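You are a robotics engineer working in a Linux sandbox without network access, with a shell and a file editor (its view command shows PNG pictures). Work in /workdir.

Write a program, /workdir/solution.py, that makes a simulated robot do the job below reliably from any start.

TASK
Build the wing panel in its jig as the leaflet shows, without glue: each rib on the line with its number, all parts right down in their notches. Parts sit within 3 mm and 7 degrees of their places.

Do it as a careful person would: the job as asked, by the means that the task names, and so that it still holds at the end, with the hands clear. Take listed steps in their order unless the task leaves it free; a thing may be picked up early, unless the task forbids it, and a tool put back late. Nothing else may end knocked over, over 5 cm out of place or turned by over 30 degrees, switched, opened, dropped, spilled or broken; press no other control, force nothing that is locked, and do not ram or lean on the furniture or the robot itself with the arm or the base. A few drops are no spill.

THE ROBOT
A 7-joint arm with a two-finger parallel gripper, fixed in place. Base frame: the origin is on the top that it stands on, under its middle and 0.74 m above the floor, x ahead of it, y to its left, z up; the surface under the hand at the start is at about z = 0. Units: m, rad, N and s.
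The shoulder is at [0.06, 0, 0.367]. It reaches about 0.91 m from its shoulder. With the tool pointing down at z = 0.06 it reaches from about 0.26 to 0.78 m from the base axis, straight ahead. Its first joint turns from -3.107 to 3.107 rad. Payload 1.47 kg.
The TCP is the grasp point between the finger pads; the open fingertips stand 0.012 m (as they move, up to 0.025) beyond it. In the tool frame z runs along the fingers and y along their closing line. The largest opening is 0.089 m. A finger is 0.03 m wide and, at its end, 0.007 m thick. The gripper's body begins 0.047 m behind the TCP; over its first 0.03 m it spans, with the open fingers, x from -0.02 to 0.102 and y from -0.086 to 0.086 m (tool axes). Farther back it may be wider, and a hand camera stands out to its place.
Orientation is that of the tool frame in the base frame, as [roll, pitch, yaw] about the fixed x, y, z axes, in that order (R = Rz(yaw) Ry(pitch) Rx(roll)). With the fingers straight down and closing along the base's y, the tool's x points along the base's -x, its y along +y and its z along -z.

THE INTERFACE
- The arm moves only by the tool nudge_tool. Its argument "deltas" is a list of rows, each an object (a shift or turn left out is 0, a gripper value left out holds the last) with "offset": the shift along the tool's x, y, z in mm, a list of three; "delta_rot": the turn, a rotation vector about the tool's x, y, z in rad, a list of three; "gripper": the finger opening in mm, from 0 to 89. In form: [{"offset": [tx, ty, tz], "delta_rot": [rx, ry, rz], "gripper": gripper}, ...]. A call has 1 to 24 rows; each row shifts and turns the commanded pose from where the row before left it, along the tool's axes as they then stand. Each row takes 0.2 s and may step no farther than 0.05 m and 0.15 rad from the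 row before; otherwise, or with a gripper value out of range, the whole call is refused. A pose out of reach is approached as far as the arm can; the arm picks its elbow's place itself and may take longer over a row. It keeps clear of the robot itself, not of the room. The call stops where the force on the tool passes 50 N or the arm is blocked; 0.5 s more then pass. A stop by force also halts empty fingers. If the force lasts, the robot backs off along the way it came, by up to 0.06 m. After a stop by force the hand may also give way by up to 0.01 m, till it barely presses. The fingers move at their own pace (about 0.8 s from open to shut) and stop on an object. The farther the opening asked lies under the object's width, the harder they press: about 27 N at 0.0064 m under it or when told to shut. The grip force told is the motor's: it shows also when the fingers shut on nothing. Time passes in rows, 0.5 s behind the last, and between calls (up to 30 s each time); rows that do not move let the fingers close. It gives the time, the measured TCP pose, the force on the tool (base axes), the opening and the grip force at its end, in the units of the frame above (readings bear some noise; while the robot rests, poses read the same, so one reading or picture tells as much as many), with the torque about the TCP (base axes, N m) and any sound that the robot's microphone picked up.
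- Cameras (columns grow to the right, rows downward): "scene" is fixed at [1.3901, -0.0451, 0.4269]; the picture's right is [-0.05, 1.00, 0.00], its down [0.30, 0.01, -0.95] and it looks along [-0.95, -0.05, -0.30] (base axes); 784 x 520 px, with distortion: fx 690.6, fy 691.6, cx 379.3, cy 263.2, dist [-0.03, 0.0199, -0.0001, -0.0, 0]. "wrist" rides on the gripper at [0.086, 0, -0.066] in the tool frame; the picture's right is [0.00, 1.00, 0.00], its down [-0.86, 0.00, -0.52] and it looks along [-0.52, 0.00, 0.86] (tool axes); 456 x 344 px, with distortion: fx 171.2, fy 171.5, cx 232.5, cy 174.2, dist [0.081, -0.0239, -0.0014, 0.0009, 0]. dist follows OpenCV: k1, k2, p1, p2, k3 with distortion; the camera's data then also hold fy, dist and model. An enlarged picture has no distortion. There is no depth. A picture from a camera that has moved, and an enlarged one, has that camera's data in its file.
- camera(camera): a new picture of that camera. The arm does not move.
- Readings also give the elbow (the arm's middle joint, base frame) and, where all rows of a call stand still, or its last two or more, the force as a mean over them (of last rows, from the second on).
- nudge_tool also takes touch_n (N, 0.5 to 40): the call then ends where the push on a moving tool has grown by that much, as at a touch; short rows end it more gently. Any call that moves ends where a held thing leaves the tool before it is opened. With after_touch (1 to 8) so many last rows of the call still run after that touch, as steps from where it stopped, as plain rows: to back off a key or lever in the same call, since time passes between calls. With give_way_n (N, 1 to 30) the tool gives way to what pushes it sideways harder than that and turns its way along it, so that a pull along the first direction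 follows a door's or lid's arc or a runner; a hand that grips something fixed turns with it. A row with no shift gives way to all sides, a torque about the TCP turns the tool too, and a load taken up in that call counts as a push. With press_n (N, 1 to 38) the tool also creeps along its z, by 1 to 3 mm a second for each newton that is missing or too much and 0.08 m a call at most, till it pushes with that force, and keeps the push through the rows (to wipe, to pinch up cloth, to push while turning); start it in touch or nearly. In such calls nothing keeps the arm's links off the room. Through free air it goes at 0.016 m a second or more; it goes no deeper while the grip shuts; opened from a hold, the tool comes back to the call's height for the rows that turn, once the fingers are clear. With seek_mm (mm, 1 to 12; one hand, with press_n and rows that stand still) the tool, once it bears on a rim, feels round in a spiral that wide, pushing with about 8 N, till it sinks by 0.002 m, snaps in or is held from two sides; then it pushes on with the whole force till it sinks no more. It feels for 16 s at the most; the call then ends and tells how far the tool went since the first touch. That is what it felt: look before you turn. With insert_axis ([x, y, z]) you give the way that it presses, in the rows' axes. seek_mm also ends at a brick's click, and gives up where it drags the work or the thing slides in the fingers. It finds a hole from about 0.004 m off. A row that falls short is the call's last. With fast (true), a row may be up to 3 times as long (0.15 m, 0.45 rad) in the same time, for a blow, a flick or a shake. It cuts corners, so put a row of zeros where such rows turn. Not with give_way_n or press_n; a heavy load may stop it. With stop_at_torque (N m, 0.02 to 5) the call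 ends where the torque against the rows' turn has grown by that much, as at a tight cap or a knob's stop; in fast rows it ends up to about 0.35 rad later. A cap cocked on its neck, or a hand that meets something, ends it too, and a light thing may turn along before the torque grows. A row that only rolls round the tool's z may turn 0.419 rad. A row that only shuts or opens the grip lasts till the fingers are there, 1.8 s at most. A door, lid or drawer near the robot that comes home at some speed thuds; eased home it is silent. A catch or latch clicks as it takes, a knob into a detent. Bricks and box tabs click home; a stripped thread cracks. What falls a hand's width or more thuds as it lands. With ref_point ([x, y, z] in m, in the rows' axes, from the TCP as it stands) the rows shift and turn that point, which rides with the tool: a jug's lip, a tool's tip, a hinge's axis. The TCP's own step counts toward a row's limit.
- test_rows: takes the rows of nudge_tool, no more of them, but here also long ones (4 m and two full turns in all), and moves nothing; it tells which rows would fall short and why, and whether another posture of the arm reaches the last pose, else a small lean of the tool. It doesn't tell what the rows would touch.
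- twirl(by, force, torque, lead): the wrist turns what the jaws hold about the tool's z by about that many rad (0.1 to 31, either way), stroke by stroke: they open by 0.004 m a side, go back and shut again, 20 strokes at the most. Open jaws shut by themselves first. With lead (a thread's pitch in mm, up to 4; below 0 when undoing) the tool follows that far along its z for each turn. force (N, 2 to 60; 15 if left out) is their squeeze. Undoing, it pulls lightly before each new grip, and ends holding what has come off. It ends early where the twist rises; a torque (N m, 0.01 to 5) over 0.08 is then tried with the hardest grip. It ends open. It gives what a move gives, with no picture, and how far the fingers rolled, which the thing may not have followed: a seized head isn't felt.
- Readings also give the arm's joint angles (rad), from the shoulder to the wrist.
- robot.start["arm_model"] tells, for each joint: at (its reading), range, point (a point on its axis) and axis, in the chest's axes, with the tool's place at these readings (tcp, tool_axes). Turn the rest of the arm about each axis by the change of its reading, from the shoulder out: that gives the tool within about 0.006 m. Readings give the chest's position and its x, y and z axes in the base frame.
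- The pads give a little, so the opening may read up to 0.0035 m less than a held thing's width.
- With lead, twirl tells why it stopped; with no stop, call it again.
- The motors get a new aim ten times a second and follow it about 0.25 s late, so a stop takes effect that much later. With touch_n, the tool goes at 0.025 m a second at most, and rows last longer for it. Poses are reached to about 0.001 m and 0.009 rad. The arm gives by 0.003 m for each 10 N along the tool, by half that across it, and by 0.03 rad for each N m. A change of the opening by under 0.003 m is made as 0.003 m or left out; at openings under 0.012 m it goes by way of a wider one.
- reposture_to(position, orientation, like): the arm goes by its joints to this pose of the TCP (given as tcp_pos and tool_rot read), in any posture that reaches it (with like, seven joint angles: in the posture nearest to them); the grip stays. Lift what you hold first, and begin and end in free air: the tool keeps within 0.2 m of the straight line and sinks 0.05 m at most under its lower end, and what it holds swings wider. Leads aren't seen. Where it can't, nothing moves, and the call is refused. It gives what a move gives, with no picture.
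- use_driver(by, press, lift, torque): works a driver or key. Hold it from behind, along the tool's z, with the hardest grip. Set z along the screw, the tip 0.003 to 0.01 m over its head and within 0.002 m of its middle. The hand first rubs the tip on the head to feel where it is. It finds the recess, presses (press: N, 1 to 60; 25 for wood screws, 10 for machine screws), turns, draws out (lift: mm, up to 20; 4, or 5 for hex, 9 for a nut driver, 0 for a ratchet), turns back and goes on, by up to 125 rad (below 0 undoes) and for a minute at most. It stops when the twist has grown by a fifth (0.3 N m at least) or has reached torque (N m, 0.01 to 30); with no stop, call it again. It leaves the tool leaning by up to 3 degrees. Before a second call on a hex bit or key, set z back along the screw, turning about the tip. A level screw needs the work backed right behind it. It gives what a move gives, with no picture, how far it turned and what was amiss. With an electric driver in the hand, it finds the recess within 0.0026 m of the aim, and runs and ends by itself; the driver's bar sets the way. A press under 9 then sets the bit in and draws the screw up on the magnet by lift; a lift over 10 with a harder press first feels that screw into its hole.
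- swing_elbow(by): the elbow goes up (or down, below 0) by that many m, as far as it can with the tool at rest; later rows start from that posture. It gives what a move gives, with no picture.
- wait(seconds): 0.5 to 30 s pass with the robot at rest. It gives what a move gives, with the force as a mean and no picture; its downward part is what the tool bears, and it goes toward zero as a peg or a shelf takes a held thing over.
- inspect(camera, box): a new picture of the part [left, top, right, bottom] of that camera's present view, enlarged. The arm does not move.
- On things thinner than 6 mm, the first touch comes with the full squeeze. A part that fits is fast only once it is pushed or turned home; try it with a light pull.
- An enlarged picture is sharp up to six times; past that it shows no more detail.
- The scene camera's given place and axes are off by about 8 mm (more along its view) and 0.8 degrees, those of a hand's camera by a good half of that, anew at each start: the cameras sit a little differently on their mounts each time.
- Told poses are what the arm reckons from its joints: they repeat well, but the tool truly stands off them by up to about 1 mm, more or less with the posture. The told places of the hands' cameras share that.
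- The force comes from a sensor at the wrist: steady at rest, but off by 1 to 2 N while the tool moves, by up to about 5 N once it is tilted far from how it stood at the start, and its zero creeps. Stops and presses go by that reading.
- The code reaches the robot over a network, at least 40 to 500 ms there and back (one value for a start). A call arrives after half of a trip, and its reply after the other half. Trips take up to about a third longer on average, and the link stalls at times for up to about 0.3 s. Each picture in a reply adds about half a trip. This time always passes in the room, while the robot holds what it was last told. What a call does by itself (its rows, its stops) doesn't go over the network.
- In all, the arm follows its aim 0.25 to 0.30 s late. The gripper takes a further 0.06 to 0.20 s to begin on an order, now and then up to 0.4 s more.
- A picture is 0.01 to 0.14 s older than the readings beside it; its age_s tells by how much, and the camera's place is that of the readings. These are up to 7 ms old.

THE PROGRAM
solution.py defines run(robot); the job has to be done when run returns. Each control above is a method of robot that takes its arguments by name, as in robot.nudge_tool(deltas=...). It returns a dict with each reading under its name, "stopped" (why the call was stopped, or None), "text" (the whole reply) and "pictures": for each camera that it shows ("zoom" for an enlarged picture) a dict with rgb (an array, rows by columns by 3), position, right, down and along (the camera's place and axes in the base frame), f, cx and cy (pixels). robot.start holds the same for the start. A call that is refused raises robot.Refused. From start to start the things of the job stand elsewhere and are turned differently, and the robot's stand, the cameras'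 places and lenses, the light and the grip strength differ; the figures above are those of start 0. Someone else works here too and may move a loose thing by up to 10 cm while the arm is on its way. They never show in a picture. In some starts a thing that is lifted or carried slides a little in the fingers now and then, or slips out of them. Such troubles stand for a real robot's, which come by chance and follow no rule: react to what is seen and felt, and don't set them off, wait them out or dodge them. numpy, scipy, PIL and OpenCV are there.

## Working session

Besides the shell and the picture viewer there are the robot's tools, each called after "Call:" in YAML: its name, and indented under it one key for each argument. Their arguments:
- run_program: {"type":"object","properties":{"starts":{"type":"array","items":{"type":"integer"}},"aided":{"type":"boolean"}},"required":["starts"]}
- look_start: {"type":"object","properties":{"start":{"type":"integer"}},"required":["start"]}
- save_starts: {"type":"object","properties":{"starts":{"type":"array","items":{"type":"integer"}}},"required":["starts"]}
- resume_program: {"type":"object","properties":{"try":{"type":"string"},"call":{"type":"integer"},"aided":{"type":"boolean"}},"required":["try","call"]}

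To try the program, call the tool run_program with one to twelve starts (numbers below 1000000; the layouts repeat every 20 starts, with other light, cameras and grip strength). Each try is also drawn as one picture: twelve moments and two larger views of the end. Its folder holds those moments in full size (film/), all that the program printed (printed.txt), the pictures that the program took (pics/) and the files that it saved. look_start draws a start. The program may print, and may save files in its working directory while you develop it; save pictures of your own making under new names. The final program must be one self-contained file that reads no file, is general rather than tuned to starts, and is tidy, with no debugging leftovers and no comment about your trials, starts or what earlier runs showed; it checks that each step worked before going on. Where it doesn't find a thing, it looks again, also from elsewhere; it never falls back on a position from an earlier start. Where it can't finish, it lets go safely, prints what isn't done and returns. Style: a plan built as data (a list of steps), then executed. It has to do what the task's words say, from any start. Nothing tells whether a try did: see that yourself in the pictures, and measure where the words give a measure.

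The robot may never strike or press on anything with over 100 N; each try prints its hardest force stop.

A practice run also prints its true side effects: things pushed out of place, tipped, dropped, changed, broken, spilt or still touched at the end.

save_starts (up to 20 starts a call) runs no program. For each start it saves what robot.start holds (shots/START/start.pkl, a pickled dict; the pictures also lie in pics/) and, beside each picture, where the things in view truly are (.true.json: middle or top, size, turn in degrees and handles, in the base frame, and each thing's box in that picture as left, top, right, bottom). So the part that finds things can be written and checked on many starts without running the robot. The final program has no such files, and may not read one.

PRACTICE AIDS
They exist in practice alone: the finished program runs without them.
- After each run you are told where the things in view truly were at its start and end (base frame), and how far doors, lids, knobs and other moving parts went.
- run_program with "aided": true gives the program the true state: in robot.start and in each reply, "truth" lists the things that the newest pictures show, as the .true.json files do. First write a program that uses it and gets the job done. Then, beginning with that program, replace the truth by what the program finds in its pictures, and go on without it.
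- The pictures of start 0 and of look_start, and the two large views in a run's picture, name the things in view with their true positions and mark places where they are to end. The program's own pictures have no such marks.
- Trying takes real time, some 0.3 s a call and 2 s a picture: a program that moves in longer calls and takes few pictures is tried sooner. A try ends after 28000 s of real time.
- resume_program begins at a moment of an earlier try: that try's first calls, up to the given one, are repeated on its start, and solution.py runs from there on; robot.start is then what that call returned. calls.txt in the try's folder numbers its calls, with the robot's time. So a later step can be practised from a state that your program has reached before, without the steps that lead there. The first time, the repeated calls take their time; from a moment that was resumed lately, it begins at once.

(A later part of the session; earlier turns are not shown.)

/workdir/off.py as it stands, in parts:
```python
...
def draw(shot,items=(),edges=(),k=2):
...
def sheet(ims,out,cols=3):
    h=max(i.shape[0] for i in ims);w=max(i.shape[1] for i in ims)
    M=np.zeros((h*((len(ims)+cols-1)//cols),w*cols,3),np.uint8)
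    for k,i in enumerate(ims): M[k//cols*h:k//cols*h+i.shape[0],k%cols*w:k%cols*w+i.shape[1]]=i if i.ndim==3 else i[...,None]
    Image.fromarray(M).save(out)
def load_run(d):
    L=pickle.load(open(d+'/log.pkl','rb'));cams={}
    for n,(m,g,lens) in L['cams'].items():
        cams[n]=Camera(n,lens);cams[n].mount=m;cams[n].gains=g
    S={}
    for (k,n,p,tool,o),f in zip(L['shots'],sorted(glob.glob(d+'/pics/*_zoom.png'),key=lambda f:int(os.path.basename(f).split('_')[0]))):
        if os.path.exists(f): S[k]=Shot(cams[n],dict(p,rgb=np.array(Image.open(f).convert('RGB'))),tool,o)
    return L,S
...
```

```bash
cd /workdir; for s in 11 12 13 15; do echo == $s; grep -E "DROPPED|TROUBLE|identify|any grasp|tipped|JAM" runs/017_start$s/log.txt | awk -F'[][]' '$2>75' | cut -c1-110 | head -16; done; python3 -c "
from off import *
ims=[]
L,S=load_run('runs/017_start11');ks=list(S);print(ks[-14:])
ims=[draw(S[k],k=1) for k in ks[-12:] if S[k].camera.name=='wrist'][:6]
L,S=load_run('runs/017_start15');ks=list(S)
ims+=[draw(S[k],k=1) for k in ks[-3:]]
sheet(ims,'tmp/a.png',3)
"
```

```text
== 11
[275] DROPPED at [ 0.491 -0.211  0.09 ]
[275] TROUBLE dropped on purpose
[282]   identify [ 0.46  -0.187  0.018] rib 6 0.87
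[282]   any grasp 0.005 [ 0.029  0.    -0.3    0.   ]
[295] TROUBLE the fingers did not close on the rib 6
[302] TROUBLE the fingers cannot get at the rib 6
[307] TROUBLE the fingers cannot get at the rib 6
[312] TROUBLE the fingers cannot get at the rib 6
== 12
[156] DROPPED at [ 0.579 -0.349  0.083]
[156] TROUBLE dropped on purpose
[163]   identify [ 0.569 -0.358  0.018] rib 1 0.97
[293] DROPPED at [ 0.554 -0.325  0.067]
[293] TROUBLE dropped on purpose
[300]   identify [ 0.557 -0.323  0.018] rib 6 0.97
== 13
[156] DROPPED at [ 0.685 -0.384  0.084]
[156] TROUBLE dropped on purpose
[163]   identify [ 0.689 -0.396  0.018] rib 1 0.85
[163]   any grasp 0.0 [-0.095  0.     0.    -0.08 ]
[199]   identify [0.529 0.026 0.018] top spar 1.0
[217] TROUBLE the rib 1 is nowhere to be seen
[239] TROUBLE the rib 1 is nowhere to be seen
[248]   identify [ 0.355 -0.04   0.018] rib 6 0.39
[266] TROUBLE the rib 1 is nowhere to be seen
[288] TROUBLE the rib 1 is nowhere to be seen
== 15
[186] DROPPED at [ 0.524 -0.247  0.09 ]
[186] TROUBLE dropped on purpose
[193]   identify [ 0.521 -0.258  0.018] rib 2 0.98
[225] DROPPED at [ 0.655 -0.443  0.083]
[225] TROUBLE dropped on purpose
[232]   identify [ 0.68  -0.464  0.018] rib 3 0.82
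[232] TROUBLE the fingers cannot get at the rib 3
[237] TROUBLE the fingers cannot get at the rib 3
[242] TROUBLE the fingers cannot get at the rib 3
[247] TROUBLE the fingers cannot get at the rib 3
[265, 267, 269, 278, 280, 282, 284, 286, 300, 302, 305, 307, 310, 312]
```

View /workdir/tmp/a.png

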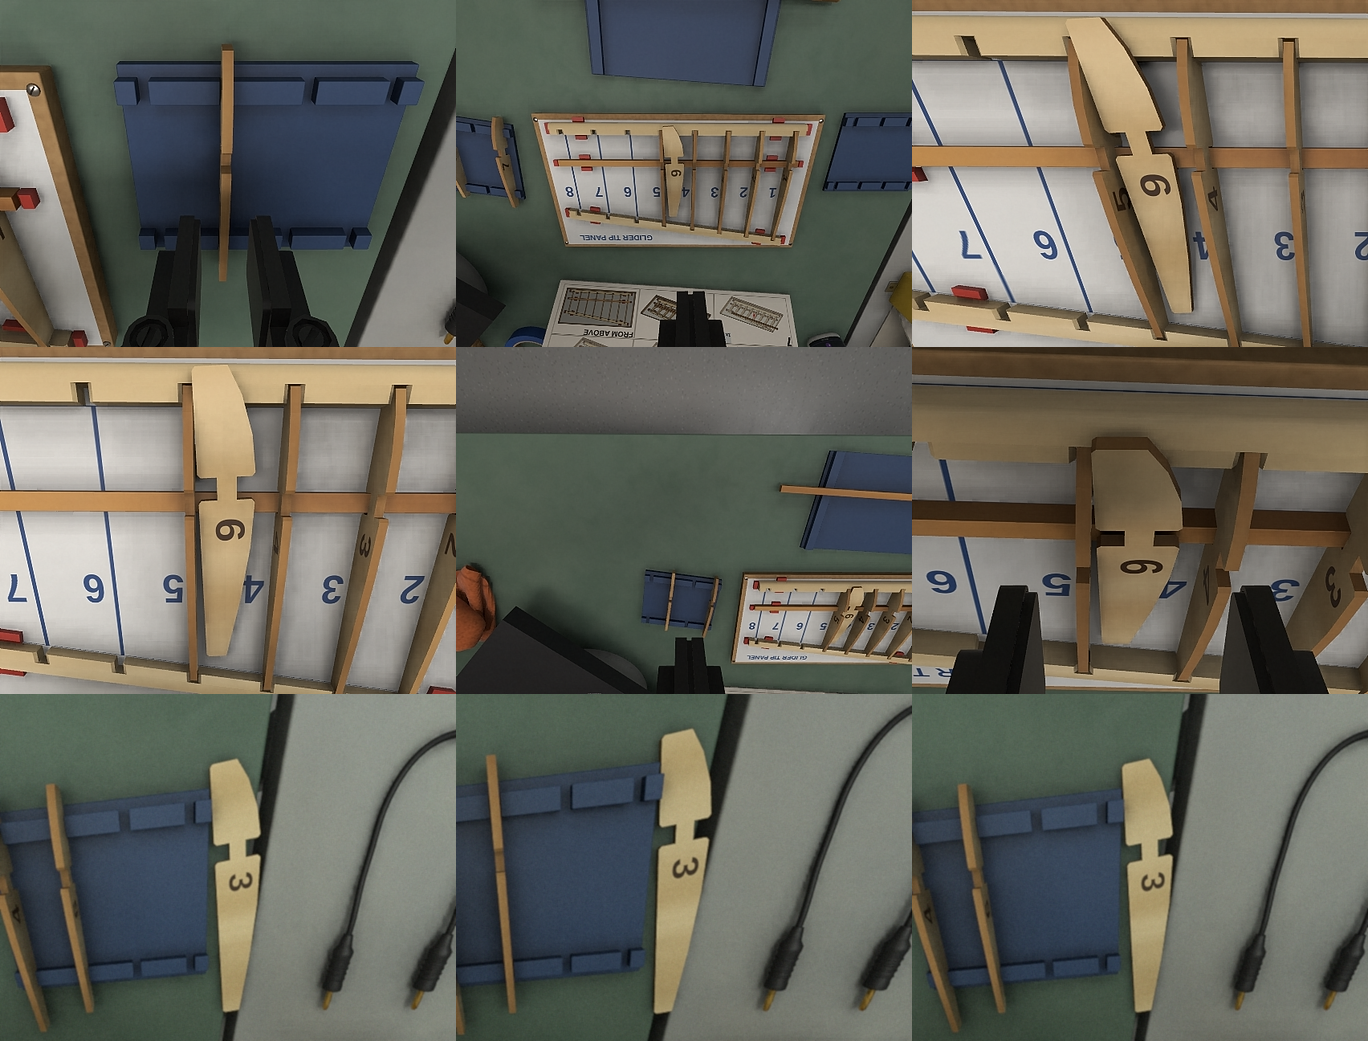

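```bash
cd /workdir && awk -F'[][]' '$2>=156 && $2<200' runs/017_start13/log.txt | cut -c1-130; python3 -c "
from off import *
np.set_printoptions(suppress=True,linewidth=200,precision=3)
L,S=load_run('runs/017_start13');ks=[k for k in S if 156<k<192];print(ks)
for e in L['elb']:
    if 166<=e[0]<=184: print(np.array(e)[[0,1,2,3,14,15,16,17]])
sheet([draw(S[k],k=1) for k in ks[1:10]],'tmp/a.png',3)
"
```

```text
[156] DROPPED at [ 0.685 -0.384  0.084]
[156] TROUBLE dropped on purpose
[157] rib 1
[163]        rib 1 9520 [0.847 0.866] [-0.    1.    0.01] 44
[163]        rib 2 9398 [0.788 0.816] [-0.01  1.    0.01] 44
[163]        rib 3 9222 [0.789 0.783] [-0.02  1.    0.01] 44
[163]   identify [ 0.689 -0.396  0.018] rib 1 0.85
[163]   misfit 176.5
[163]   any grasp 0.0 [-0.095  0.     0.    -0.08 ]
[167]   hover 0.99 [ 0.8  0.1 -0.1 -0.  -0.2  1.5]
[170]   ease [-0.9  0.6  1.2] [ 0.1 -0.1  0.3]
[171]   ease [-0.6  0.4 -0.9] [-0.2 -0.1  0.2]
[172]   ease [-0.8  0.4 -3.2] [-0.4  0.   0.3]
[175]   shut 0.0168 [-0.3 -0.8  0.8  3.4 -6.5 -7.1] [0.2 0.4 0.5]
[180]   ease [0.2 0.1 1.1] [ 0.1 -0.2  0.2]
[181]   ease [ 0.3  0.4 -0.7] [ 0.  -0.1  0.3]
[182]   ease [ 0.3 -0.2 -2.9] [-0.3  0.2  1.3]
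[184]     ~ nudge_tool None ['heard: thud']
[191]   refit rib 1 [0. 0.] [ 0. -0.  0.  0.  0.  0.]
[199]        top spar 16397 [0.997 0.997] [-0.    0.01  1.  ] 134
[199]   identify [0.529 0.026 0.018] top spar 1.0
[159, 161, 163, 165, 167, 189, 191]
[166.      0.644  -0.433   0.075   0.2     0.4     0.2     0.031]
[168.      0.648  -0.435   0.052   0.      0.3     0.1     0.031]
[169.      0.645  -0.436   0.051   0.1     0.3     0.2     0.031]
[170.      0.645  -0.435   0.039   0.2     0.2     0.5     0.031]
[171.      0.645  -0.435   0.037  -0.1     0.2     0.4     0.031]
[172.      0.645  -0.435   0.034  -0.3     0.3     0.5     0.031]
[173.      0.645  -0.435   0.035   0.      0.2     0.4     0.031]
[174.      0.645  -0.435   0.036   0.3     0.3     0.4     0.031]
[175.      0.645  -0.435   0.036   0.2     0.4     0.5     0.017]
[176.      0.643  -0.432   0.076   0.3     0.3     0.2     0.017]
[177.      0.547   0.16    0.062   0.1     0.5     0.4     0.017]
[178.      0.55    0.161   0.063   0.1     0.2     0.3     0.017]
[179.      0.55    0.16    0.042   0.1     0.6     0.2     0.017]
[180.      0.55    0.16    0.023   0.2     0.4     0.4     0.017]
[181.      0.55    0.161   0.022   0.1     0.5     0.5     0.017]
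[182.      0.55    0.16    0.019  -0.2     0.8     1.5     0.017]
[183.      0.55    0.16    0.02    0.3     0.5     1.2     0.017]
[184.      0.55    0.16    0.019   0.1     0.5     0.3     0.031]
```

View /workdir/tmp/a.png

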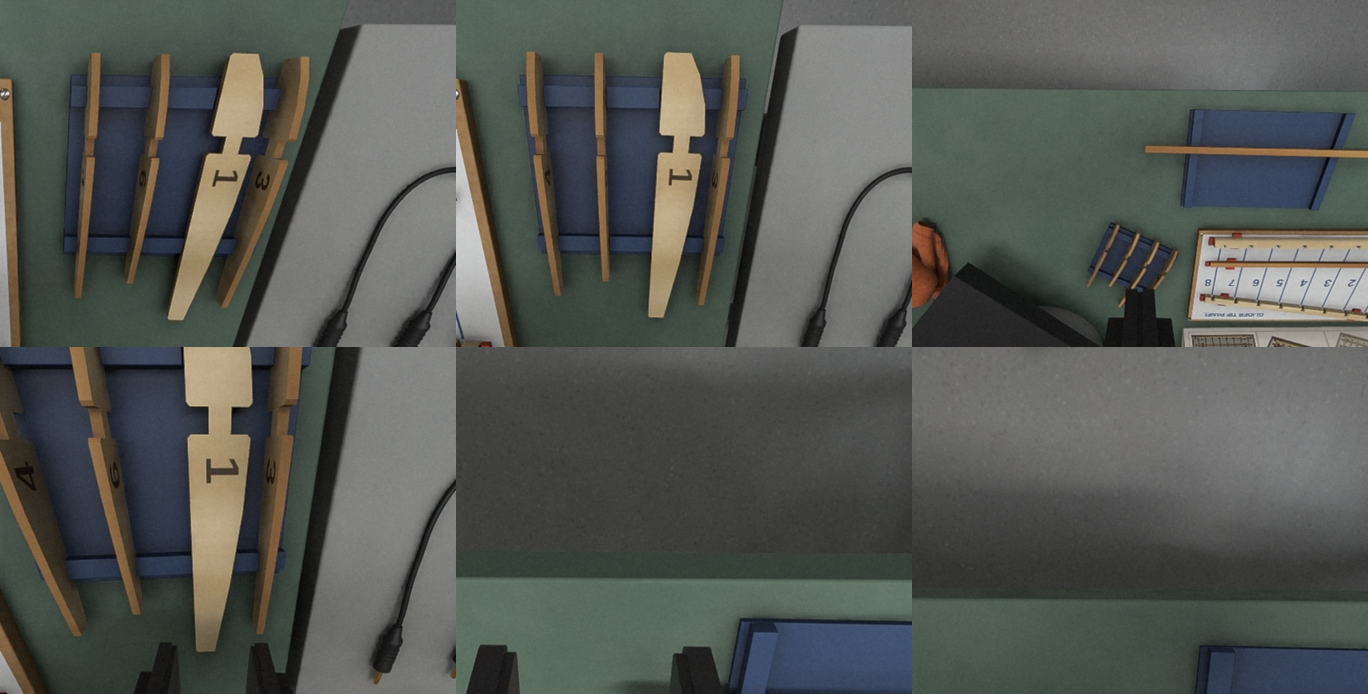

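```bash
cd /workdir && ls && wc -l src/* && cat mk.sh mkdrop.sh && cat src/a_geom.py src/b_vision.py
```

```text
body.py
cal0.py
cal1.py
cal2.py
dev.py
lib0.py
mk.sh
mkdrop.sh
mkres.py
mont.py
off.py
pics
runs
shots
sol_dev.py
solution.py
src
start0
t.py
t1.py
t2.py
t3.py
t4.py
t5.py
t6.py
t7.py
tmp
  251 src/a_geom.py
  253 src/b_vision.py
  155 src/c_arm.py
   28 src/d_cal.py
   32 src/dev_collect.py
   28 src/dev_drop.py
   47 src/dev_log.py
  106 src/e_find.py
  195 src/f_bench.py
  362 src/g_build.py
 1457 total
cd /workdir; cat src/[a-z]_*.py src/dev_log.py > solution.py; python3 -c "import solution"
cd /workdir; sh mk.sh; echo "WHICH=lambda p: $1; SHARE=$2" >> solution.py; cat src/dev_drop.py >> solution.py; python3 -c "import solution"
"""Builds the wing panel in its jig.

Lengths are in metres, save the drawings of the jig and the parts, which are in
millimetres. Poses are 4 x 4 matrices. The jig's frame lies on the plan, in the
middle of the spar's line: x runs from rib 1 to rib 8, y toward the trailing
edge, z up. Every part has x along its length and z = 0 at its underside.
"""
import functools
import itertools

import cv2
import numpy as np
from scipy import ndimage
from scipy.spatial import ConvexHull
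from scipy.spatial.transform import Rotation

MM = 0.001


# ---------------------------------------------------------------- poses

def frame(position=(0, 0, 0), turn=(0, 0, 0)):
    """The pose with this position and this rotation vector."""
    pose = np.eye(4)
    pose[:3, :3] = Rotation.from_rotvec(turn).as_matrix()
    pose[:3, 3] = position
    return pose


def inverse(pose):
    return np.linalg.inv(pose)


def carry(pose, points):
    """Points given in a pose's frame, in the frame that the pose is given in."""
    return np.asarray(points, float) @ pose[:3, :3].T + pose[:3, 3]


def step_between(start, end):
    """Shift and rotation vector from one pose to another, in the first one's axes."""
    step = inverse(start) @ end
    return np.r_[step[:3, 3], Rotation.from_matrix(step[:3, :3]).as_rotvec()]


def stepped(pose, step):
    return pose @ frame(step[:3], step[3:])


def raised(pose, height):
    return frame((0, 0, height)) @ pose


def heading_of(pose):
    return np.arctan2(pose[1, 0], pose[0, 0])


def wrapped(angle):
    return (angle + np.pi) % (2 * np.pi) - np.pi


def unit(vectors):
    return vectors / np.maximum(np.linalg.norm(vectors, axis=-1, keepdims=True), 1e-12)


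def pointing_down(position, heading):
    """The tool's pose with the fingers straight down and its x along the heading."""
    return frame(position, (0, 0, heading)) @ frame(turn=(np.pi, 0, 0))


# ---------------------------------------------------------------- shapes

class Shape:
    """A union of convex solids, each given by its corners in millimetres."""

    def __init__(self, solids, colour=None):
        self.colour = colour
        self.solids = [np.asarray(corners, float) * MM for corners in solids]
        self.corners = np.vstack(self.solids)
        hulls = [ConvexHull(corners) for corners in self.solids]
        faces = [np.unique(hull.equations.round(7), axis=0) for hull in hulls]
        most = max(map(len, faces))
        self.planes = np.array([np.resize(planes, (most, 4)) for planes in faces])
        if colour:
            self.sample_edges(hulls)

    def sample_edges(self, hulls):
        """Points along the outer edges, with each one's direction and two face normals."""
        samples = []
        for hull in hulls:
            for i, neighbours in enumerate(hull.neighbors):
                for j in neighbours[neighbours > i]:
                    normals = hull.equations[[i, j], :3]
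                    if normals[0] @ normals[1] > 0.9999:
                        continue
                    a, b = hull.points[np.intersect1d(hull.simplices[i], hull.simplices[j])]
                    length = np.linalg.norm(b - a)
                    if length < 2.5 * MM:
                        continue
                    count = int(max(2.2 * np.sqrt(length / MM), length / (5 * MM)))
                    for share in (np.arange(count) + 1) / (count + 1):
                        samples.append((a + share * (b - a), (b - a) / length, *normals))
        samples = np.array(samples)
        exposed = np.ones(len(samples), bool)
        for own, other in ((2, 3), (3, 2)):
            normal = samples[:, own]
            inward = unit(normal * np.sum(normal * samples[:, other], 1, keepdims=True)
                          - samples[:, other])
            exposed &= ~self.holds(samples[:, 0] + (0.2 * inward + 0.05 * normal) * MM)
        samples = samples[exposed]
        self.points, self.tangents, self.normals = samples[:, 0], samples[:, 1], samples[:, 2:]

    def heights(self, points):
        """How far each point lies outside each face of each solid."""
        return np.einsum('ni,spi->nsp', points, self.planes[..., :3]) + self.planes[..., 3]

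    def holds(self, points, margin=0.0):
        return (self.heights(points).max(2) < margin).any(1)

    def cuts(self, starts, ends):
        """Which of the segments pass through the shape."""
        first, last = self.heights(starts), self.heights(ends)
        with np.errstate(divide='ignore', invalid='ignore'):
            share = first / (first - last)
        enter = np.where(last < first, share, 0).max(2)
        leave = np.where(last > first, share, 1).min(2)
        beside = ((first > 0) & (last > 0)).any(2)
        return ((enter < leave) & ~beside).any(1)


def box(xs, ys, zs):
    return list(itertools.product(xs, ys, zs))


# ---------------------------------------------------------------- the kit

RIB_LINES = (np.arange(8) - 3.5) * 42
HALF_SPAN = 161
LEADING_LINE = -42.5
TRAILING_LINE = 94.7
SWEEP = np.arctan(-0.1396)
TOP_SPAR_HEIGHT = 17
PLAN_HEIGHT = 12 * MM
TEETH = list(zip(np.r_[-HALF_SPAN, RIB_LINES + 2.45], np.r_[RIB_LINES - 2.45, HALF_SPAN]))


def tooth(span, ys, tops):
    """The wood between two notches of an edge strip; its upper corners are eased."""
    return [corner for y, top in zip(ys, tops) for x, ease in zip(span, (1.5, -1.5))
            for corner in ((x, y, 0), (x, y, top - 1.5), (x + ease, y, top))]


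def leading_edge():
    nose = [(-6.5, 0), (0.5, 0), (0.5, 14), (-2.5, 13), (-5.2, 11), (-6.5, 8)]
    body = [(x, y, z) for x in (-HALF_SPAN, HALF_SPAN) for y, z in nose]
    return Shape([body] + [tooth(span, (0.5, 6.5), (14, 14)) for span in TEETH], 'wood')


def trailing_edge():
    body = [(x, y, z) for x in (-HALF_SPAN, HALF_SPAN)
            for y, top in ((-0.5, 11), (6.5, 9.5)) for z in (0, top)]
    solids = [body] + [tooth(span, (-6.5, -0.5), (11, 11)) for span in TEETH]
    sweep_back = np.array([[1, 0, 0], [np.tan(SWEEP), 1, 0], [0, 0, 1]])
    to_own_axes = frame(turn=(0, 0, -SWEEP))[:3, :3] @ sweep_back
    return Shape([np.array(solid) @ to_own_axes.T for solid in solids], 'wood')


def spar():
    return Shape([box((-HALF_SPAN, HALF_SPAN), (-4, 4), (0, 8))], 'wood')


def rib(number):
    """x runs from the spar notches toward the nose."""
    tail = -78.2 - (7 - number) * 5.86
    front = [(4.4, 1.3), (5.7, 0), (40.1, 0), (41.4, 1.3), (41.4, 13.5), (32.3, 18.8),
             (19.7, 23.4), (5.9, 25), (4.4, 23.5)]
    web = [(-4.4, 8.2), (4.4, 8.2), (4.4, 17), (-4.4, 17)]
    rear = [(-4.4, 1.3), (-5.7, 0), (tail + 1.3, 0), (tail, 1.3), (tail, 11.2),
            (tail * 2 / 3, 18.2), (tail * 0.3, 23.5), (-5.9, 25), (-4.4, 23.5)]
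    return Shape([[(x, y, z) for x, z in outline for y in (-2, 2)]
                  for outline in (front, web, rear)], 'wood')


def jig_blocks():
    """The red blocks that hold the strips; the side toward the strip is eased."""
    def block(place, turn, half_length, width, height):
        section = [(0, 0), (width, 0), (width, height), (2, height), (0, height - 2)]
        corners = [(x, y, z) for x in (-half_length, half_length) for y, z in section]
        return carry(frame((*place, 0), (0, 0, turn)), corners)

    blocks = []
    for line, half, sweep in ((LEADING_LINE, 6.5, 0), (0, 4, 0), (TRAILING_LINE, 6.5, SWEEP)):
        for end in (-1, 1):
            for side in (-1, 1):
                place = (126 * end, line + 126 * end * np.tan(sweep) + side * (half + 0.45))
                blocks.append(block(place, sweep + (side < 0) * np.pi, 7, 6, 5))
            place = (161.5 * end, line + 165 * end * np.tan(sweep))
            blocks.append(block(place, -end * np.pi / 2, half, 7, 6))
    return Shape(blocks, 'red')


BLOCKS = jig_blocks()
LINES = Shape([box((x - 1, x + 1), (-36, TRAILING_LINE - 6.5 + x * np.tan(SWEEP)), (-0.02, 0))
               for x in RIB_LINES], 'blue')
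RIM = Shape([box(xs, ys, (-12, -0.1)) for xs, ys in (
    ((-185, 185), (-59, -52)), ((-185, 185), (127.5, 134)),
    ((-185, -178), (-59, 134)), ((178, 185), (-59, 134)))], 'wood')


def fingertip_depth(opening):
    """How far the fingertips stand beyond the TCP; they swing out as they close."""
    return np.sqrt(0.055 ** 2 - (opening / 2 - 0.009) ** 2) - 0.030


@functools.lru_cache(maxsize=32)
def hand(opening):
    """The gripper in the tool's frame."""
    pad, tip = opening / 2 / MM, fingertip_depth(opening) / MM
    solids = [box((-45, 45), (-65, 65), (-150, -47))]
    for side in (-1, 1):
        solids += [box((-15, 15), (side * pad, side * (pad + 7)), (tip - 15, tip)),
                   box((-15, 15), (side * pad, side * (pad + 14)), (tip - 50, tip - 15)),
                   [(x, side * y, z) for x in (-18, 18) for y, z in
                    ((pad, tip - 42), (pad + 22, tip - 42), (pad + 55, -50), (0, -50))]]
    return Shape(solids)


class Part:
    """A part of the kit: its shape, its seat in the jig, and where it was last seen."""

    def __init__(self, name, shape, seat):
        self.name, self.shape, self.seat = name, shape, seat
        self.low, self.high = shape.corners.min(0), shape.corners.max(0)
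        self.length = self.high[0] - self.low[0]
        self.middle = (self.low + self.high) / 2
        self.width = self.high[1] - self.low[1]
        self.is_rib, self.is_spar = 'rib' in name, 'spar' in name
        self.pose = None
        self.home = None            # its pose before it was first taken
        self.left_at = None         # where the hand last let go of it, or lost it
        self.done = False


def kit():
    """The parts, in the order in which the leaflet builds them."""
    spruce = spar()
    return [Part('leading edge', leading_edge(), frame((0, LEADING_LINE * MM, 0))),
            Part('lower spar', spruce, frame()),
            Part('trailing edge', trailing_edge(), frame((0, TRAILING_LINE * MM, 0), (0, 0, SWEEP))),
            *(Part(f'rib {i + 1}', rib(i + 1), frame((x * MM, 0, 0), (0, 0, -np.pi / 2)))
              for i, x in enumerate(RIB_LINES)),
            Part('top spar', spruce, frame((0, 0, TOP_SPAR_HEIGHT * MM)))]


# ---------------------------------------------------------------- pictures

class Camera:
    """One of the robot's cameras, with what has been learnt about it."""

    def __init__(self, name, picture):
        self.name = name
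        self.lens = picture
        self.mount = np.eye(4)      # from its told pose to its true one
        self.gains = np.ones(3)     # make the plan's paper grey

    def box_round(self, told, points):
        """The part of the view that holds these points, from that told pose."""
        local = carry(inverse(told @ self.mount), points)
        ahead = local[:, :2] / np.maximum(local[:, 2:], 0.01)
        square = np.minimum(np.sum(ahead ** 2, 1, keepdims=True), 3)
        k1, k2 = self.lens.get('dist', (0, 0))[:2]
        pixels = (ahead * (1 + k1 * square + k2 * square ** 2) * self.lens['f']
                  + (self.lens['cx'], self.lens['cy']))
        size = np.array(self.lens['rgb'].shape[1::-1])
        low, high = np.clip(pixels.min(0), 0, size), np.clip(pixels.max(0), 0, size)
        half = size * np.clip(np.max((high - low) / size), 1 / 6, 1) / 2
        middle = np.clip((low + high) / 2, half, size - half)
        return [int(round(value)) for value in (*(middle - half), *(middle + half))]


def told_pose(picture):
    pose = frame(picture['position'])
    axes = np.column_stack([picture[name] for name in ('right', 'down', 'along')])
    pose[:3, :3] = Rotation.from_matrix(axes).as_matrix()
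    return pose


def likeness(rgb, colour):
    """How much each white-balanced pixel looks like wood, red or blue, from 0 to 1."""
    red, green, blue = np.moveaxis(rgb / (rgb.sum(-1, keepdims=True) + 20), -1, 0)
    if colour == 'wood':
        value = (np.minimum(red - blue, 2.5 * (green - blue) - 0.3 * (red - green)) - 0.025) / 0.06
    elif colour == 'red':
        value = (red - green - np.abs(green - blue) * 1.5 - 0.05) / 0.1
    else:
        value = (blue - red - 0.012) / 0.05
    return np.clip(value, 0, 1)


class Shot:
    """An undistorted picture, with the gripper as it stood then."""

    def __init__(self, camera, picture, tool, opening):
        self.camera = camera
        self.told = told_pose(picture)
        self.f = picture['f']
        self.centre = np.array([picture['cx'], picture['cy']])
        self.raw = np.asarray(picture['rgb'], np.float32)
        self.size = np.array(self.raw.shape[1::-1])
        self.gripper = (hand(opening), tool)

    @property
    def pose(self):
        return self.told @ self.camera.mount

    @property
    def rgb(self):
        return self.raw * self.camera.gains.astype(np.float32)

    def project(self, points):
        """Pixels of the points, and their depths."""
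        local = carry(inverse(self.pose), points)
        depth = np.maximum(local[..., 2], 1e-3)
        return local[..., :2] / depth[..., None] * self.f + self.centre, depth

    def on_level(self, pixels, height):
        """Where the rays of these pixels meet the level at that height."""
        rays = np.c_[(pixels - self.centre) / self.f, np.ones(len(pixels))] @ self.pose[:3, :3].T
        return self.pose[:3, 3] + rays * ((height - self.pose[2, 3]) / rays[:, 2:])

    def within(self, pixels, margin=0):
        return np.all((pixels >= margin) & (pixels <= self.size - 1 - margin), axis=-1)

    def mask(self, shape, pose):
        """The pixels that the shape covers."""
        mask = np.zeros(self.size[::-1], np.uint8)
        for corners in shape.solids:
            pixels = np.clip(self.project(carry(pose, corners))[0], -20000, 20000)
            outline = cv2.convexHull((pixels * 16).round().astype(np.int32))
            cv2.fillConvexPoly(mask, outline, 1, shift=4)
        return mask > 0


def sample(image, pixels):
    return cv2.remap(image, pixels.astype(np.float32), None, cv2.INTER_LINEAR)


class Edges:
    """Where a shot shows the edges of a shape that is thought to be at a pose.

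    Each edge point that is found gives a plane through the camera in which
    that point of the shape has to lie.
    """

    def __init__(self, shot, shape, pose, reach, others=()):
        self.shot = shot
        eye = carry(inverse(pose), shot.pose[:3, 3])
        sight = unit(eye - shape.points)
        facing = np.einsum('nfi,ni->nf', shape.normals, sight)
        outline = facing.prod(1) <= 0
        crease = (facing.min(1) > 0.15) & (np.prod(shape.normals, 1).sum(1) < 0.5)
        fine = reach <= 1.5 * MM and shape.colour == 'wood'
        pixels, depth = shot.project(carry(pose, shape.points))
        chosen = np.flatnonzero((outline | (crease & fine)) & shot.within(pixels, 4)
                                & (np.abs(np.sum(sight * shape.tangents, 1)) < 0.94))
        outward = unit(shape.normals[chosen].sum(1))
        beside = carry(pose, shape.points[chosen] + 0.1 * MM * outward)
        beyond = beside - 0.15 * sight[chosen] @ pose[:3, :3].T
        hidden, backed = np.zeros((2, len(chosen)), bool)
        for other, place in [(shape, pose), shot.gripper, *others]:
            back = inverse(place)
            hidden |= other.cuts(carry(back, beside), carry(back, shot.pose[None, :3, 3]))
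            if other.colour == shape.colour:
                backed |= other.cuts(carry(back, beside), carry(back, beyond))
        clear = outline[chosen] & ~backed
        keep = ~hidden & (clear | fine)
        chosen, clear, outward = chosen[keep], clear[keep], outward[keep]

        points, pixels = shape.points[chosen], pixels[chosen]
        along = unit(shot.project(carry(pose, points + MM * shape.tangents[chosen]))[0] - pixels)
        across = along[:, ::-1] * (1, -1)
        out = shot.project(carry(pose, points + 0.1 * MM * outward))[0] - pixels
        across *= np.where(np.sum(out * across, 1) < 0, -1, 1)[:, None]
        pixel_size = depth[chosen] / shot.f
        shift, found = self.trace(shape.colour, pixels, along, across, clear,
                                  reach / pixel_size + 1)

        met = found & (np.abs(shift) < 0.3 * MM / pixel_size + 0.8)
        self.expected = np.array([clear.sum(), (~clear).sum()])
        self.met = np.array([met[clear].sum(), met[~clear].sum()])
        seen = (pixels + shift[:, None] * across - shot.centre) / shot.f
        self.planes = unit(np.c_[across, -np.sum(across * seen, 1)])[found]
        self.points = points[found]
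        self.noise = 0.15 * MM + 0.4 * pixel_size[found] + 0.2 * reach
        self.worth = min(1, 12 / max(found.sum(), 1))      # neighbouring points err alike

    def trace(self, colour, pixels, along, across, clear, reach):
        """Searches across each edge; gives the shift in pixels and whether it was found."""
        if not len(pixels):
            return np.zeros(0), np.zeros(0, bool)
        span = int(min(reach.max(), 60)) + 4
        shifts = np.arange(-span, span + 1)
        tracks = pixels[:, None] + shifts[:, None] * across[:, None]
        rgb = self.shot.rgb
        colours = np.mean([sample(rgb, tracks + side * along[:, None]) for side in (-1, 0, 1)], 0)
        slope = np.linalg.norm(ndimage.gaussian_filter1d(colours, 0.7, axis=1, order=1), axis=2)
        contrast = slope / (np.linalg.norm(colours, axis=2) + 40)
        like = likeness(colours, colour)
        inside = np.maximum(np.roll(like, 1, 1), np.roll(like, 2, 1))
        outside = np.minimum(np.roll(like, -2, 1), np.roll(like, -3, 1))
        peak = (slope >= np.roll(slope, 1, 1)) & (slope > np.roll(slope, -1, 1))
        merit = np.where(clear[:, None], (inside - outside > 0.4) * np.sqrt(contrast),
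                         (inside > 0.5) * (contrast > 0.03) * contrast)
        merit *= peak * (np.abs(shifts) <= np.minimum(reach, span - 4)[:, None])
        merit *= self.shot.within(tracks, 3) * np.exp(-(shifts / reach[:, None]) ** 2)
        rows, best = np.arange(len(pixels)), merit.argmax(1)
        before, top, after = (slope[rows, (best + i) % len(shifts)] for i in (-1, 0, 1))
        fraction = (after - before) / np.maximum(2 * (2 * top - before - after), 1e-6)
        return shifts[best] + np.clip(fraction, -0.5, 0.5), merit[rows, best] > 0


def adjust(pose, prior, spread, edges, camera=None, rounds=4):
    """The pose that best explains the edges, given a prior pose and its spread.

    With a camera, its mount is improved as well. Every shot may be off by a
    little on its own, as the arm's told pose is.
    """
    shots = list(dict.fromkeys(found.shot for found in edges))
    slack = np.zeros((len(shots), 6))
    mount_spread = np.array([0.015] * 6 if camera else [1e-7] * 6)
    stiffness = np.r_[spread, mount_spread, ([0.3 * MM] * 3 + [0.001] * 3) * len(shots)] ** -2.0
    for remaining in range(rounds, 0, -1):
        mount = step_between(np.eye(4), camera.mount) if camera else np.zeros(6)
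        matrix = np.diag(stiffness)
        pull = -stiffness * np.r_[-step_between(pose, prior), mount, slack.ravel()]
        for found in edges:
            index = shots.index(found.shot)
            to_camera = inverse(stepped(found.shot.pose, slack[index])) @ pose
            seen = carry(to_camera, found.points)
            misses = np.sum(seen * found.planes, 1)
            normals = found.planes @ to_camera[:3, :3]
            by_camera = -np.c_[found.planes, np.cross(seen, found.planes)]
            slopes = np.c_[normals, np.cross(found.points, normals),
                           by_camera * (found.shot.camera is camera), by_camera]
            weights = found.worth / (found.noise ** 2 + (misses / max(remaining - 3, 1) ** 2) ** 2)
            columns = np.r_[:12, 12 + 6 * index:18 + 6 * index]
            matrix[np.ix_(columns, columns)] += slopes.T @ (slopes * weights[:, None])
            pull[columns] -= slopes.T @ (misses * weights)
        change = np.linalg.solve(matrix, pull)
        pose = stepped(pose, change[:6])
        slack += change[12:].reshape(-1, 6)
        if camera:
            camera.mount = stepped(camera.mount, change[6:12])
    return pose


def fit(shots, shapes, pose, spread, reaches, others=()):
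    """Moves shapes that share a pose onto their edges in the shots, from coarse to fine."""
    prior = pose
    for reach in reaches:
        edges = [Edges(shot, shape, pose, reach * MM, others) for shot in shots for shape in shapes]
        pose = adjust(pose, prior, spread, edges)
    return pose, [Edges(shot, shape, pose, MM, others) for shot in shots for shape in shapes]


def agreement(edges, inner=0.0):
    """The share of the outline that was seen where it should be; edges against the shape's
    own colour count by the given weight."""
    met, expected = (sum(getattr(found, name) @ (1, inner) for found in edges)
                     for name in ('met', 'expected'))
    return met / max(expected, 20)


def best_shift(shot, shape, pose, reach):
    """The pose shifted across the view to where the shape's colour matches best."""
    depth = shot.project(pose[:3, 3])[1]
    span = int(reach * shot.f / depth)
    drawn = cv2.GaussianBlur(shot.mask(shape, pose).astype(np.float32), (0, 0), span / 15)
    like = np.pad(likeness(shot.rgb, shape.colour), span)
    shift = np.array(cv2.minMaxLoc(cv2.matchTemplate(like, drawn, cv2.TM_CCORR))[3]) - span
    return frame(shot.pose[:3, :2] @ shift * depth / shot.f) @ pose


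def spot_jig(shot):
    """The jig's rough pose from the pattern of its red blocks, or None."""
    red = (likeness(shot.rgb, 'red') > 0.5).astype(np.uint8)
    _, _, stats, middles = cv2.connectedComponentsWithStats(red)
    area = stats[1:, cv2.CC_STAT_AREA] * (shot.pose[2, 3] / shot.f / MM) ** 2
    spots = shot.on_level(middles[1:][(area > 12) & (area < 400)][:80], PLAN_HEIGHT + 4 * MM)
    spots = spots[:, 0] + 1j * spots[:, 1]
    blocks = np.array([complex(*corners.mean(0)[:2]) for corners in BLOCKS.solids])
    most, pose = 10, None
    for a, b in itertools.combinations(blocks, 2):
        if abs(b - a) < 0.24:
            continue
        turns = (spots[None] - spots[:, None]) / (b - a)
        for i, j in np.argwhere(np.abs(np.abs(turns) - 1) < 0.07):
            places = spots[i] + (blocks - a) * turns[i, j]
            misses = np.abs(places[:, None] - spots).min(1)
            votes = np.sum(np.clip(1.5 - misses / (5 * MM), 0, 1))
            if votes > most:
                origin = spots[i] - a * turns[i, j]
                most = votes
                pose = frame((origin.real, origin.imag, PLAN_HEIGHT), (0, 0, np.angle(turns[i, j])))
    return pose
```

```bash
cd /workdir && cat src/c_arm.py src/d_cal.py src/e_find.py
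```

```text
# ---------------------------------------------------------------- the arm

SHOULDER = np.array([0.06, 0, 0.367])
WRIST_OFFSET = (0.247, 0.076)       # of the wrist from the TCP: along the tool and across it
STRETCH = (0.185, 0.642)            # the usable distances from the shoulder to the wrist
GIVE = (0.15 * MM, 0.3 * MM)        # of the arm for each newton: across the tool and along it


class Trouble(Exception):
    """Something did not go as planned; the step may be tried again."""


def in_reach(pose):
    arm = pose[:3, 3] - SHOULDER
    along = arm @ pose[:3, 2]
    across = np.sqrt(max(arm @ arm - along ** 2, 0))
    return STRETCH[0] <= np.hypot(along - WRIST_OFFSET[0], across - WRIST_OFFSET[1]) <= STRETCH[1]


def bearing_of(position):
    return np.arctan2(position[1] - SHOULDER[1], position[0] - SHOULDER[0])


def leaned_into_reach(pose):
    """The pose, leaned toward or away from the robot as little as brings it into reach."""
    bearing = bearing_of(pose[:3, 3])
    axis = pose[:3, :3].T @ (np.sin(bearing), -np.cos(bearing), 0)
    for lean in sorted(np.arange(-60, 61) / 100, key=abs):
        if in_reach(pose @ frame(turn=axis * lean)):
            return pose @ frame(turn=axis * lean)
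    return pose


def drawn_into_reach(pose):
    """The pose, shifted toward or away from the robot as little as brings it into easy reach."""
    bearing = bearing_of(pose[:3, 3])
    for shift in sorted(np.arange(-80, 81) / 200, key=abs):
        shifted = frame((shift * np.cos(bearing), shift * np.sin(bearing), 0)) @ pose
        if in_reach(shifted) and np.linalg.norm((shifted[:3, 3] - SHOULDER)[:2]) > 0.26:
            return shifted
    return pose


def way_between(start, end):
    """Poses along a straight line; the hand turns the way round that its last joint allows."""
    ends = []
    for pose in (start, end):
        bearing = bearing_of(pose[:3, 3])
        heading = bearing + wrapped(heading_of(pose) - bearing)
        lean = step_between(pointing_down(pose[:3, 3], heading), pose)[3:]
        ends.append(np.r_[pose[:3, 3], heading, lean])
    change = ends[1] - ends[0]
    count = int(max(np.linalg.norm(change[:3]) / 0.04, np.linalg.norm(change[3:]) / 0.13)) + 1
    stops = (ends[0] + change * i / count for i in range(1, count))
    return [leaned_into_reach(pointing_down(stop[:3], stop[3]) @ frame(turn=stop[4:]))
            for stop in stops] + [end]


class Arm:
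    """Moves the tool by poses, and takes pictures."""

    def __init__(self, robot):
        self.robot = robot
        self.note(robot.start)
        self.aim = self.at          # the pose that the next row starts from
        pictures = robot.start['pictures']
        self.wrist, self.scene = (Camera(name, pictures[name]) for name in ('wrist', 'scene'))
        self.wrist_on_tool = inverse(self.at) @ told_pose(pictures['wrist'])

    def note(self, reply):
        self.at = frame(reply['tcp_pos'], Rotation.from_euler('xyz', reply['tool_rot']).as_rotvec())
        self.opening = reply['opening']
        self.force = np.array(reply['wrist_force'])
        self.joints = reply['joint angles']
        self.stopped = reply['stopped']

    def follow(self, poses, opening=None, stride=0.045, **options):
        """Goes through the poses. Tells whether it got through without being stopped."""
        rows = []
        for pose in poses:
            step = step_between(self.aim, pose)
            count = int(max(np.linalg.norm(step[:3]) / stride, np.linalg.norm(step[3:]) / 0.145)) + 1
            for i in range(count):
                turned = Rotation.from_rotvec(step[3:] * i / count).inv().apply(step[:3])
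                rows.append({'offset': (turned / count / MM).tolist(),
                             'delta_rot': (step[3:] / count).tolist()})
            self.aim = pose
        if opening is not None:
            rows[0]['gripper'] = opening / MM
        for first in range(0, len(rows), 24):
            self.note(self.robot.nudge_tool(deltas=rows[first:first + 24], **options))
            if self.stopped:
                self.aim = self.at
                return False
        return True

    def go(self, *poses, opening=None):
        """Moves through free air, and makes sure that it has arrived."""
        for _ in range(3):
            stops = [self.aim, *poses]
            way = [pose for pair in zip(stops, stops[1:]) for pose in way_between(*pair)]
            if not self.follow(way, opening):
                raise Trouble(self.stopped)
            miss = step_between(self.at, self.aim)
            if np.linalg.norm(miss[:3]) < 2.5 * MM and np.linalg.norm(miss[3:]) < 0.02:
                return
            self.aim, poses = self.at, poses[-1:]
        raise Trouble('the arm did not get where it was sent')

    def lifted_to(self, height):
        """The present pose, or that above it at the height if that is higher."""
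        return leaned_into_reach(raised(self.aim, max(height - self.aim[2, 3], 0)))

    def travel(self, pose, height, opening=None):
        """Goes up to at least that height, across, and down to the pose."""
        height = max(height, pose[2, 3])
        self.go(self.lifted_to(height), leaned_into_reach(raised(pose, height - pose[2, 3])), pose,
                opening=opening)

    def grip(self, opening):
        self.follow([self.aim], opening)

    def press_down(self, pose, firm):
        """Goes straight down until it bears lightly at the pose, or with the firm force before
        that, and yields to what guides it sideways. Tells by how much it has stayed too high."""
        idle, self.aim = self.force, self.at
        self.follow([raised(pose, self.at[2, 3] - pose[2, 3] - 3 * MM), raised(pose, MM)],
                    stride=0.003, touch_n=min(firm, 8))
        for _ in range(15):
            push, gap = self.force - idle, self.at[2, 3] - pose[2, 3]
            log('  ease', np.round((self.at - pose)[:3, 3] / MM, 1), np.round(push, 1))
            if push[2] > (3 if gap < MM else firm) or gap < -2.5 * MM:
                break
            self.follow([frame((*(push[:2] * GIVE[0]), -2 * MM)) @ self.aim], stride=0.0021)
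        self.follow([raised(self.aim, max(push[2] - 1, 0) * GIVE[1])])
        return gap

    def raise_elbow(self, position, heading):
        """Goes to a pose in free air, in the plain posture with the elbow straight up."""
        bearing = bearing_of(position)
        like = [bearing, 0, 0, 2, 0, 1, wrapped(bearing - heading)]
        self.note(self.robot.reposture_to(position=list(position), orientation=[np.pi, 0, heading],
                                          like=like))
        self.aim = self.at

    def shoot(self, camera, points=None):
        """A picture of the given points, enlarged as far as they allow."""
        part = [0, 0, *camera.lens['rgb'].shape[1::-1]]
        if points is not None:
            told = self.at @ self.wrist_on_tool if camera is self.wrist else told_pose(camera.lens)
            part = camera.box_round(told, points)
        picture = self.robot.inspect(camera=camera.name, box=part)['pictures']['zoom']
        return Shot(camera, picture, self.at, self.opening)


# ---------------------------------------------------------------- calibration

JIG_MARKS = (BLOCKS, LINES)


def balance_white(shot, jig):
    """Sets the camera's gains so that the plan's paper is grey."""
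    grid = box(np.linspace(-150, 150, 30), np.linspace(-30, 90, 12), (0,))
    pixels = shot.project(carry(jig, np.array(grid) * MM))[0]
    paper = np.median(sample(shot.raw, pixels[None, shot.within(pixels)])[0], axis=0)
    shot.camera.gains = paper.mean() / paper


def calibrate(shots, jig, jig_spread):
    """Finds the mount of the shots' camera from the marks on the jig; gives the jig's pose
    and how well its blocks agree with the shots."""
    camera, prior, edges = shots[0].camera, jig, []
    for shot in shots:
        seen = best_shift(shot, BLOCKS, jig, 0.035)
        seen = fit([shot], [BLOCKS], seen, [0.01] * 3 + [0.015] * 3, (7, 5, 3))[0]
        edges += fit([shot], JIG_MARKS, seen, [0.005] * 3 + [0.01] * 3, (3, 2, 1))[1]
        jig = adjust(jig, prior, jig_spread, edges, camera, rounds=10)
    for reach in (2, 1, 1):
        edges = [Edges(shot, shape, jig, reach * MM) for shot in shots for shape in JIG_MARKS]
        jig = adjust(jig, prior, jig_spread, edges, camera)
    return jig, agreement(edges[::2])


# ---------------------------------------------------------------- finding parts

LOOSE = np.array([0.01, 0.01, 0.01, 0.05, 0.05, 0.1])     # spread of a pose that is barely known
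STRIP_LEVEL = 0.018


def unexplained(shot, known):
    """The shot's likeness to wood, less a half; zero where known things are in the picture."""
    covered = np.any([shot.mask(*thing) for thing in (shot.gripper, *known)], axis=0)
    return np.where(covered, 0, likeness(shot.rgb, 'wood') - 0.5)


def strips(shot, known):
    """The two ends of each straight strip of wood that the known things do not explain."""
    wood = ndimage.binary_opening(unexplained(shot, known) > 0, np.ones((2, 2)))
    offsets = np.arange(-350, 351) * MM
    level = np.dstack([*np.meshgrid(shot.pose[0, 3] + offsets, shot.pose[1, 3] + offsets),
                       np.full((len(offsets),) * 2, STRIP_LEVEL)])
    wood = sample(wood.astype(np.float32), shot.project(level)[0]) > 0.5
    patches, count = ndimage.label(cv2.dilate(wood.astype(np.uint8), np.ones((11, 11))))
    headings = np.radians(np.arange(0, 180, 0.5))
    sideways = np.array([-np.sin(headings), np.cos(headings), 0 * headings])
    found = []
    for patch in range(1, count + 1):
        points = level[wood & (patches == patch)]
        for _ in range(12):
            if not 200 < len(points) < 40000:
                break
            points_mean = points.mean(0)
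            bins = ((points[::3] - points_mean) @ sideways / MM + 1000).astype(int)
            votes = ndimage.gaussian_filter1d(
                np.array([np.bincount(column, minlength=2000) for column in bins.T], float), 4)
            turn, offset = np.unravel_index(votes.argmax(), votes.shape)
            aside = np.abs((points - points_mean) @ sideways[:, turn] - (offset - 999.5) * MM)
            band, points = points[aside < 13 * MM], points[aside > 15 * MM]
            axis = np.cross(sideways[:, turn], (0, 0, 1))
            band = band[np.argsort(band @ axis)]
            run = max(np.split(band, np.flatnonzero(np.diff(band @ axis) > 22 * MM) + 1), key=len)
            ends = run.mean(0) + np.outer((run[[0, -1]] - run.mean(0)) @ axis, axis)
            if np.linalg.norm(ends[1] - ends[0]) > 0.07:
                found.append(ends)
    return found


def wholly_seen(shot, ends):
    """Whether the shot shows a little more than the strip at both of its ends."""
    beyond = ends + 6 * MM * unit(ends - ends[::-1])
    pixels = shot.project(beyond)[0]
    return (shot.within(pixels).all()
            and not sample(shot.mask(*shot.gripper).astype(np.float32), pixels[None]).any())


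def guesses(shot, ends, parts):
    """For each way in which one of the parts could lie along the strip: the part, and poses
    at several heights that all look like the strip in the shot."""
    span = ends[1] - ends[0]
    pixel = shot.project(ends.mean(0)[None])[0]
    for part in parts:
        if abs(part.length - np.linalg.norm(span)) > 0.12 * part.length:
            continue
        ways = itertools.product((0, np.pi), np.arange(4) * np.pi / 2)
        for turn, roll in [(0, 0)] if part.is_spar else ways:
            turned = (frame(turn=(0, 0, np.arctan2(span[1], span[0]) + turn))
                      @ frame(turn=(roll, 0, 0)) @ frame(-part.middle))
            half_height = carry(turned, part.shape.corners)[:, 2].max()
            yield part, [frame(shot.on_level(pixel, floor + half_height)[0]) @ turned
                         for floor in np.arange(0, 0.043, 0.006)]


def best_match(shots, options, known):
    """Fits the likeliest options (part, poses) to the shots; gives the best part, its pose
    and how well it agrees."""
    evidence = [unexplained(shot, known) for shot in shots]

    def wood_covered(option):
        return sum(wood[shot.mask(option[0].shape, option[1])].sum()
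                   for shot, wood in zip(shots, evidence))

    likely = [max(((part, pose) for pose in poses), key=wood_covered) for part, poses in options]
    fitted = []
    for part, pose in sorted(likely, key=wood_covered)[-16:]:
        pose, edges = fit(shots, [part.shape], pose, LOOSE, (6, 4, 2.5, 1.5, 1), known)
        fitted.append((part, pose, agreement(edges), agreement(edges, inner=1)))
    most = max([1, *map(wood_covered, fitted)])

    def merit(option):
        return wood_covered(option) / most + option[3] + 0.02 * option[1][2, 2]

    for o in sorted(fitted, key=merit)[::-1][:3]:
        log('      ', o[0].name, round(wood_covered(o)), np.round(o[2:], 3), np.round(o[1][2, :3], 2), round(np.degrees(heading_of(o[1]))))
    return max(fitted, key=merit, default=(None, None, 0))[:3]


def one_of_each(parts):
    return list({id(part.shape): part for part in reversed(parts)}.values())


def upright_if_square(part, pose):
    """A spar is the same on each of its four sides: takes the lowest as its underside."""
    if not part.is_spar:
        return pose
    rolls = (pose @ frame(part.middle, (roll, 0, 0)) @ frame(-part.middle)
             for roll in np.arange(4) * np.pi / 2)
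    return max(rolls, key=lambda rolled: rolled[2, 2])
```

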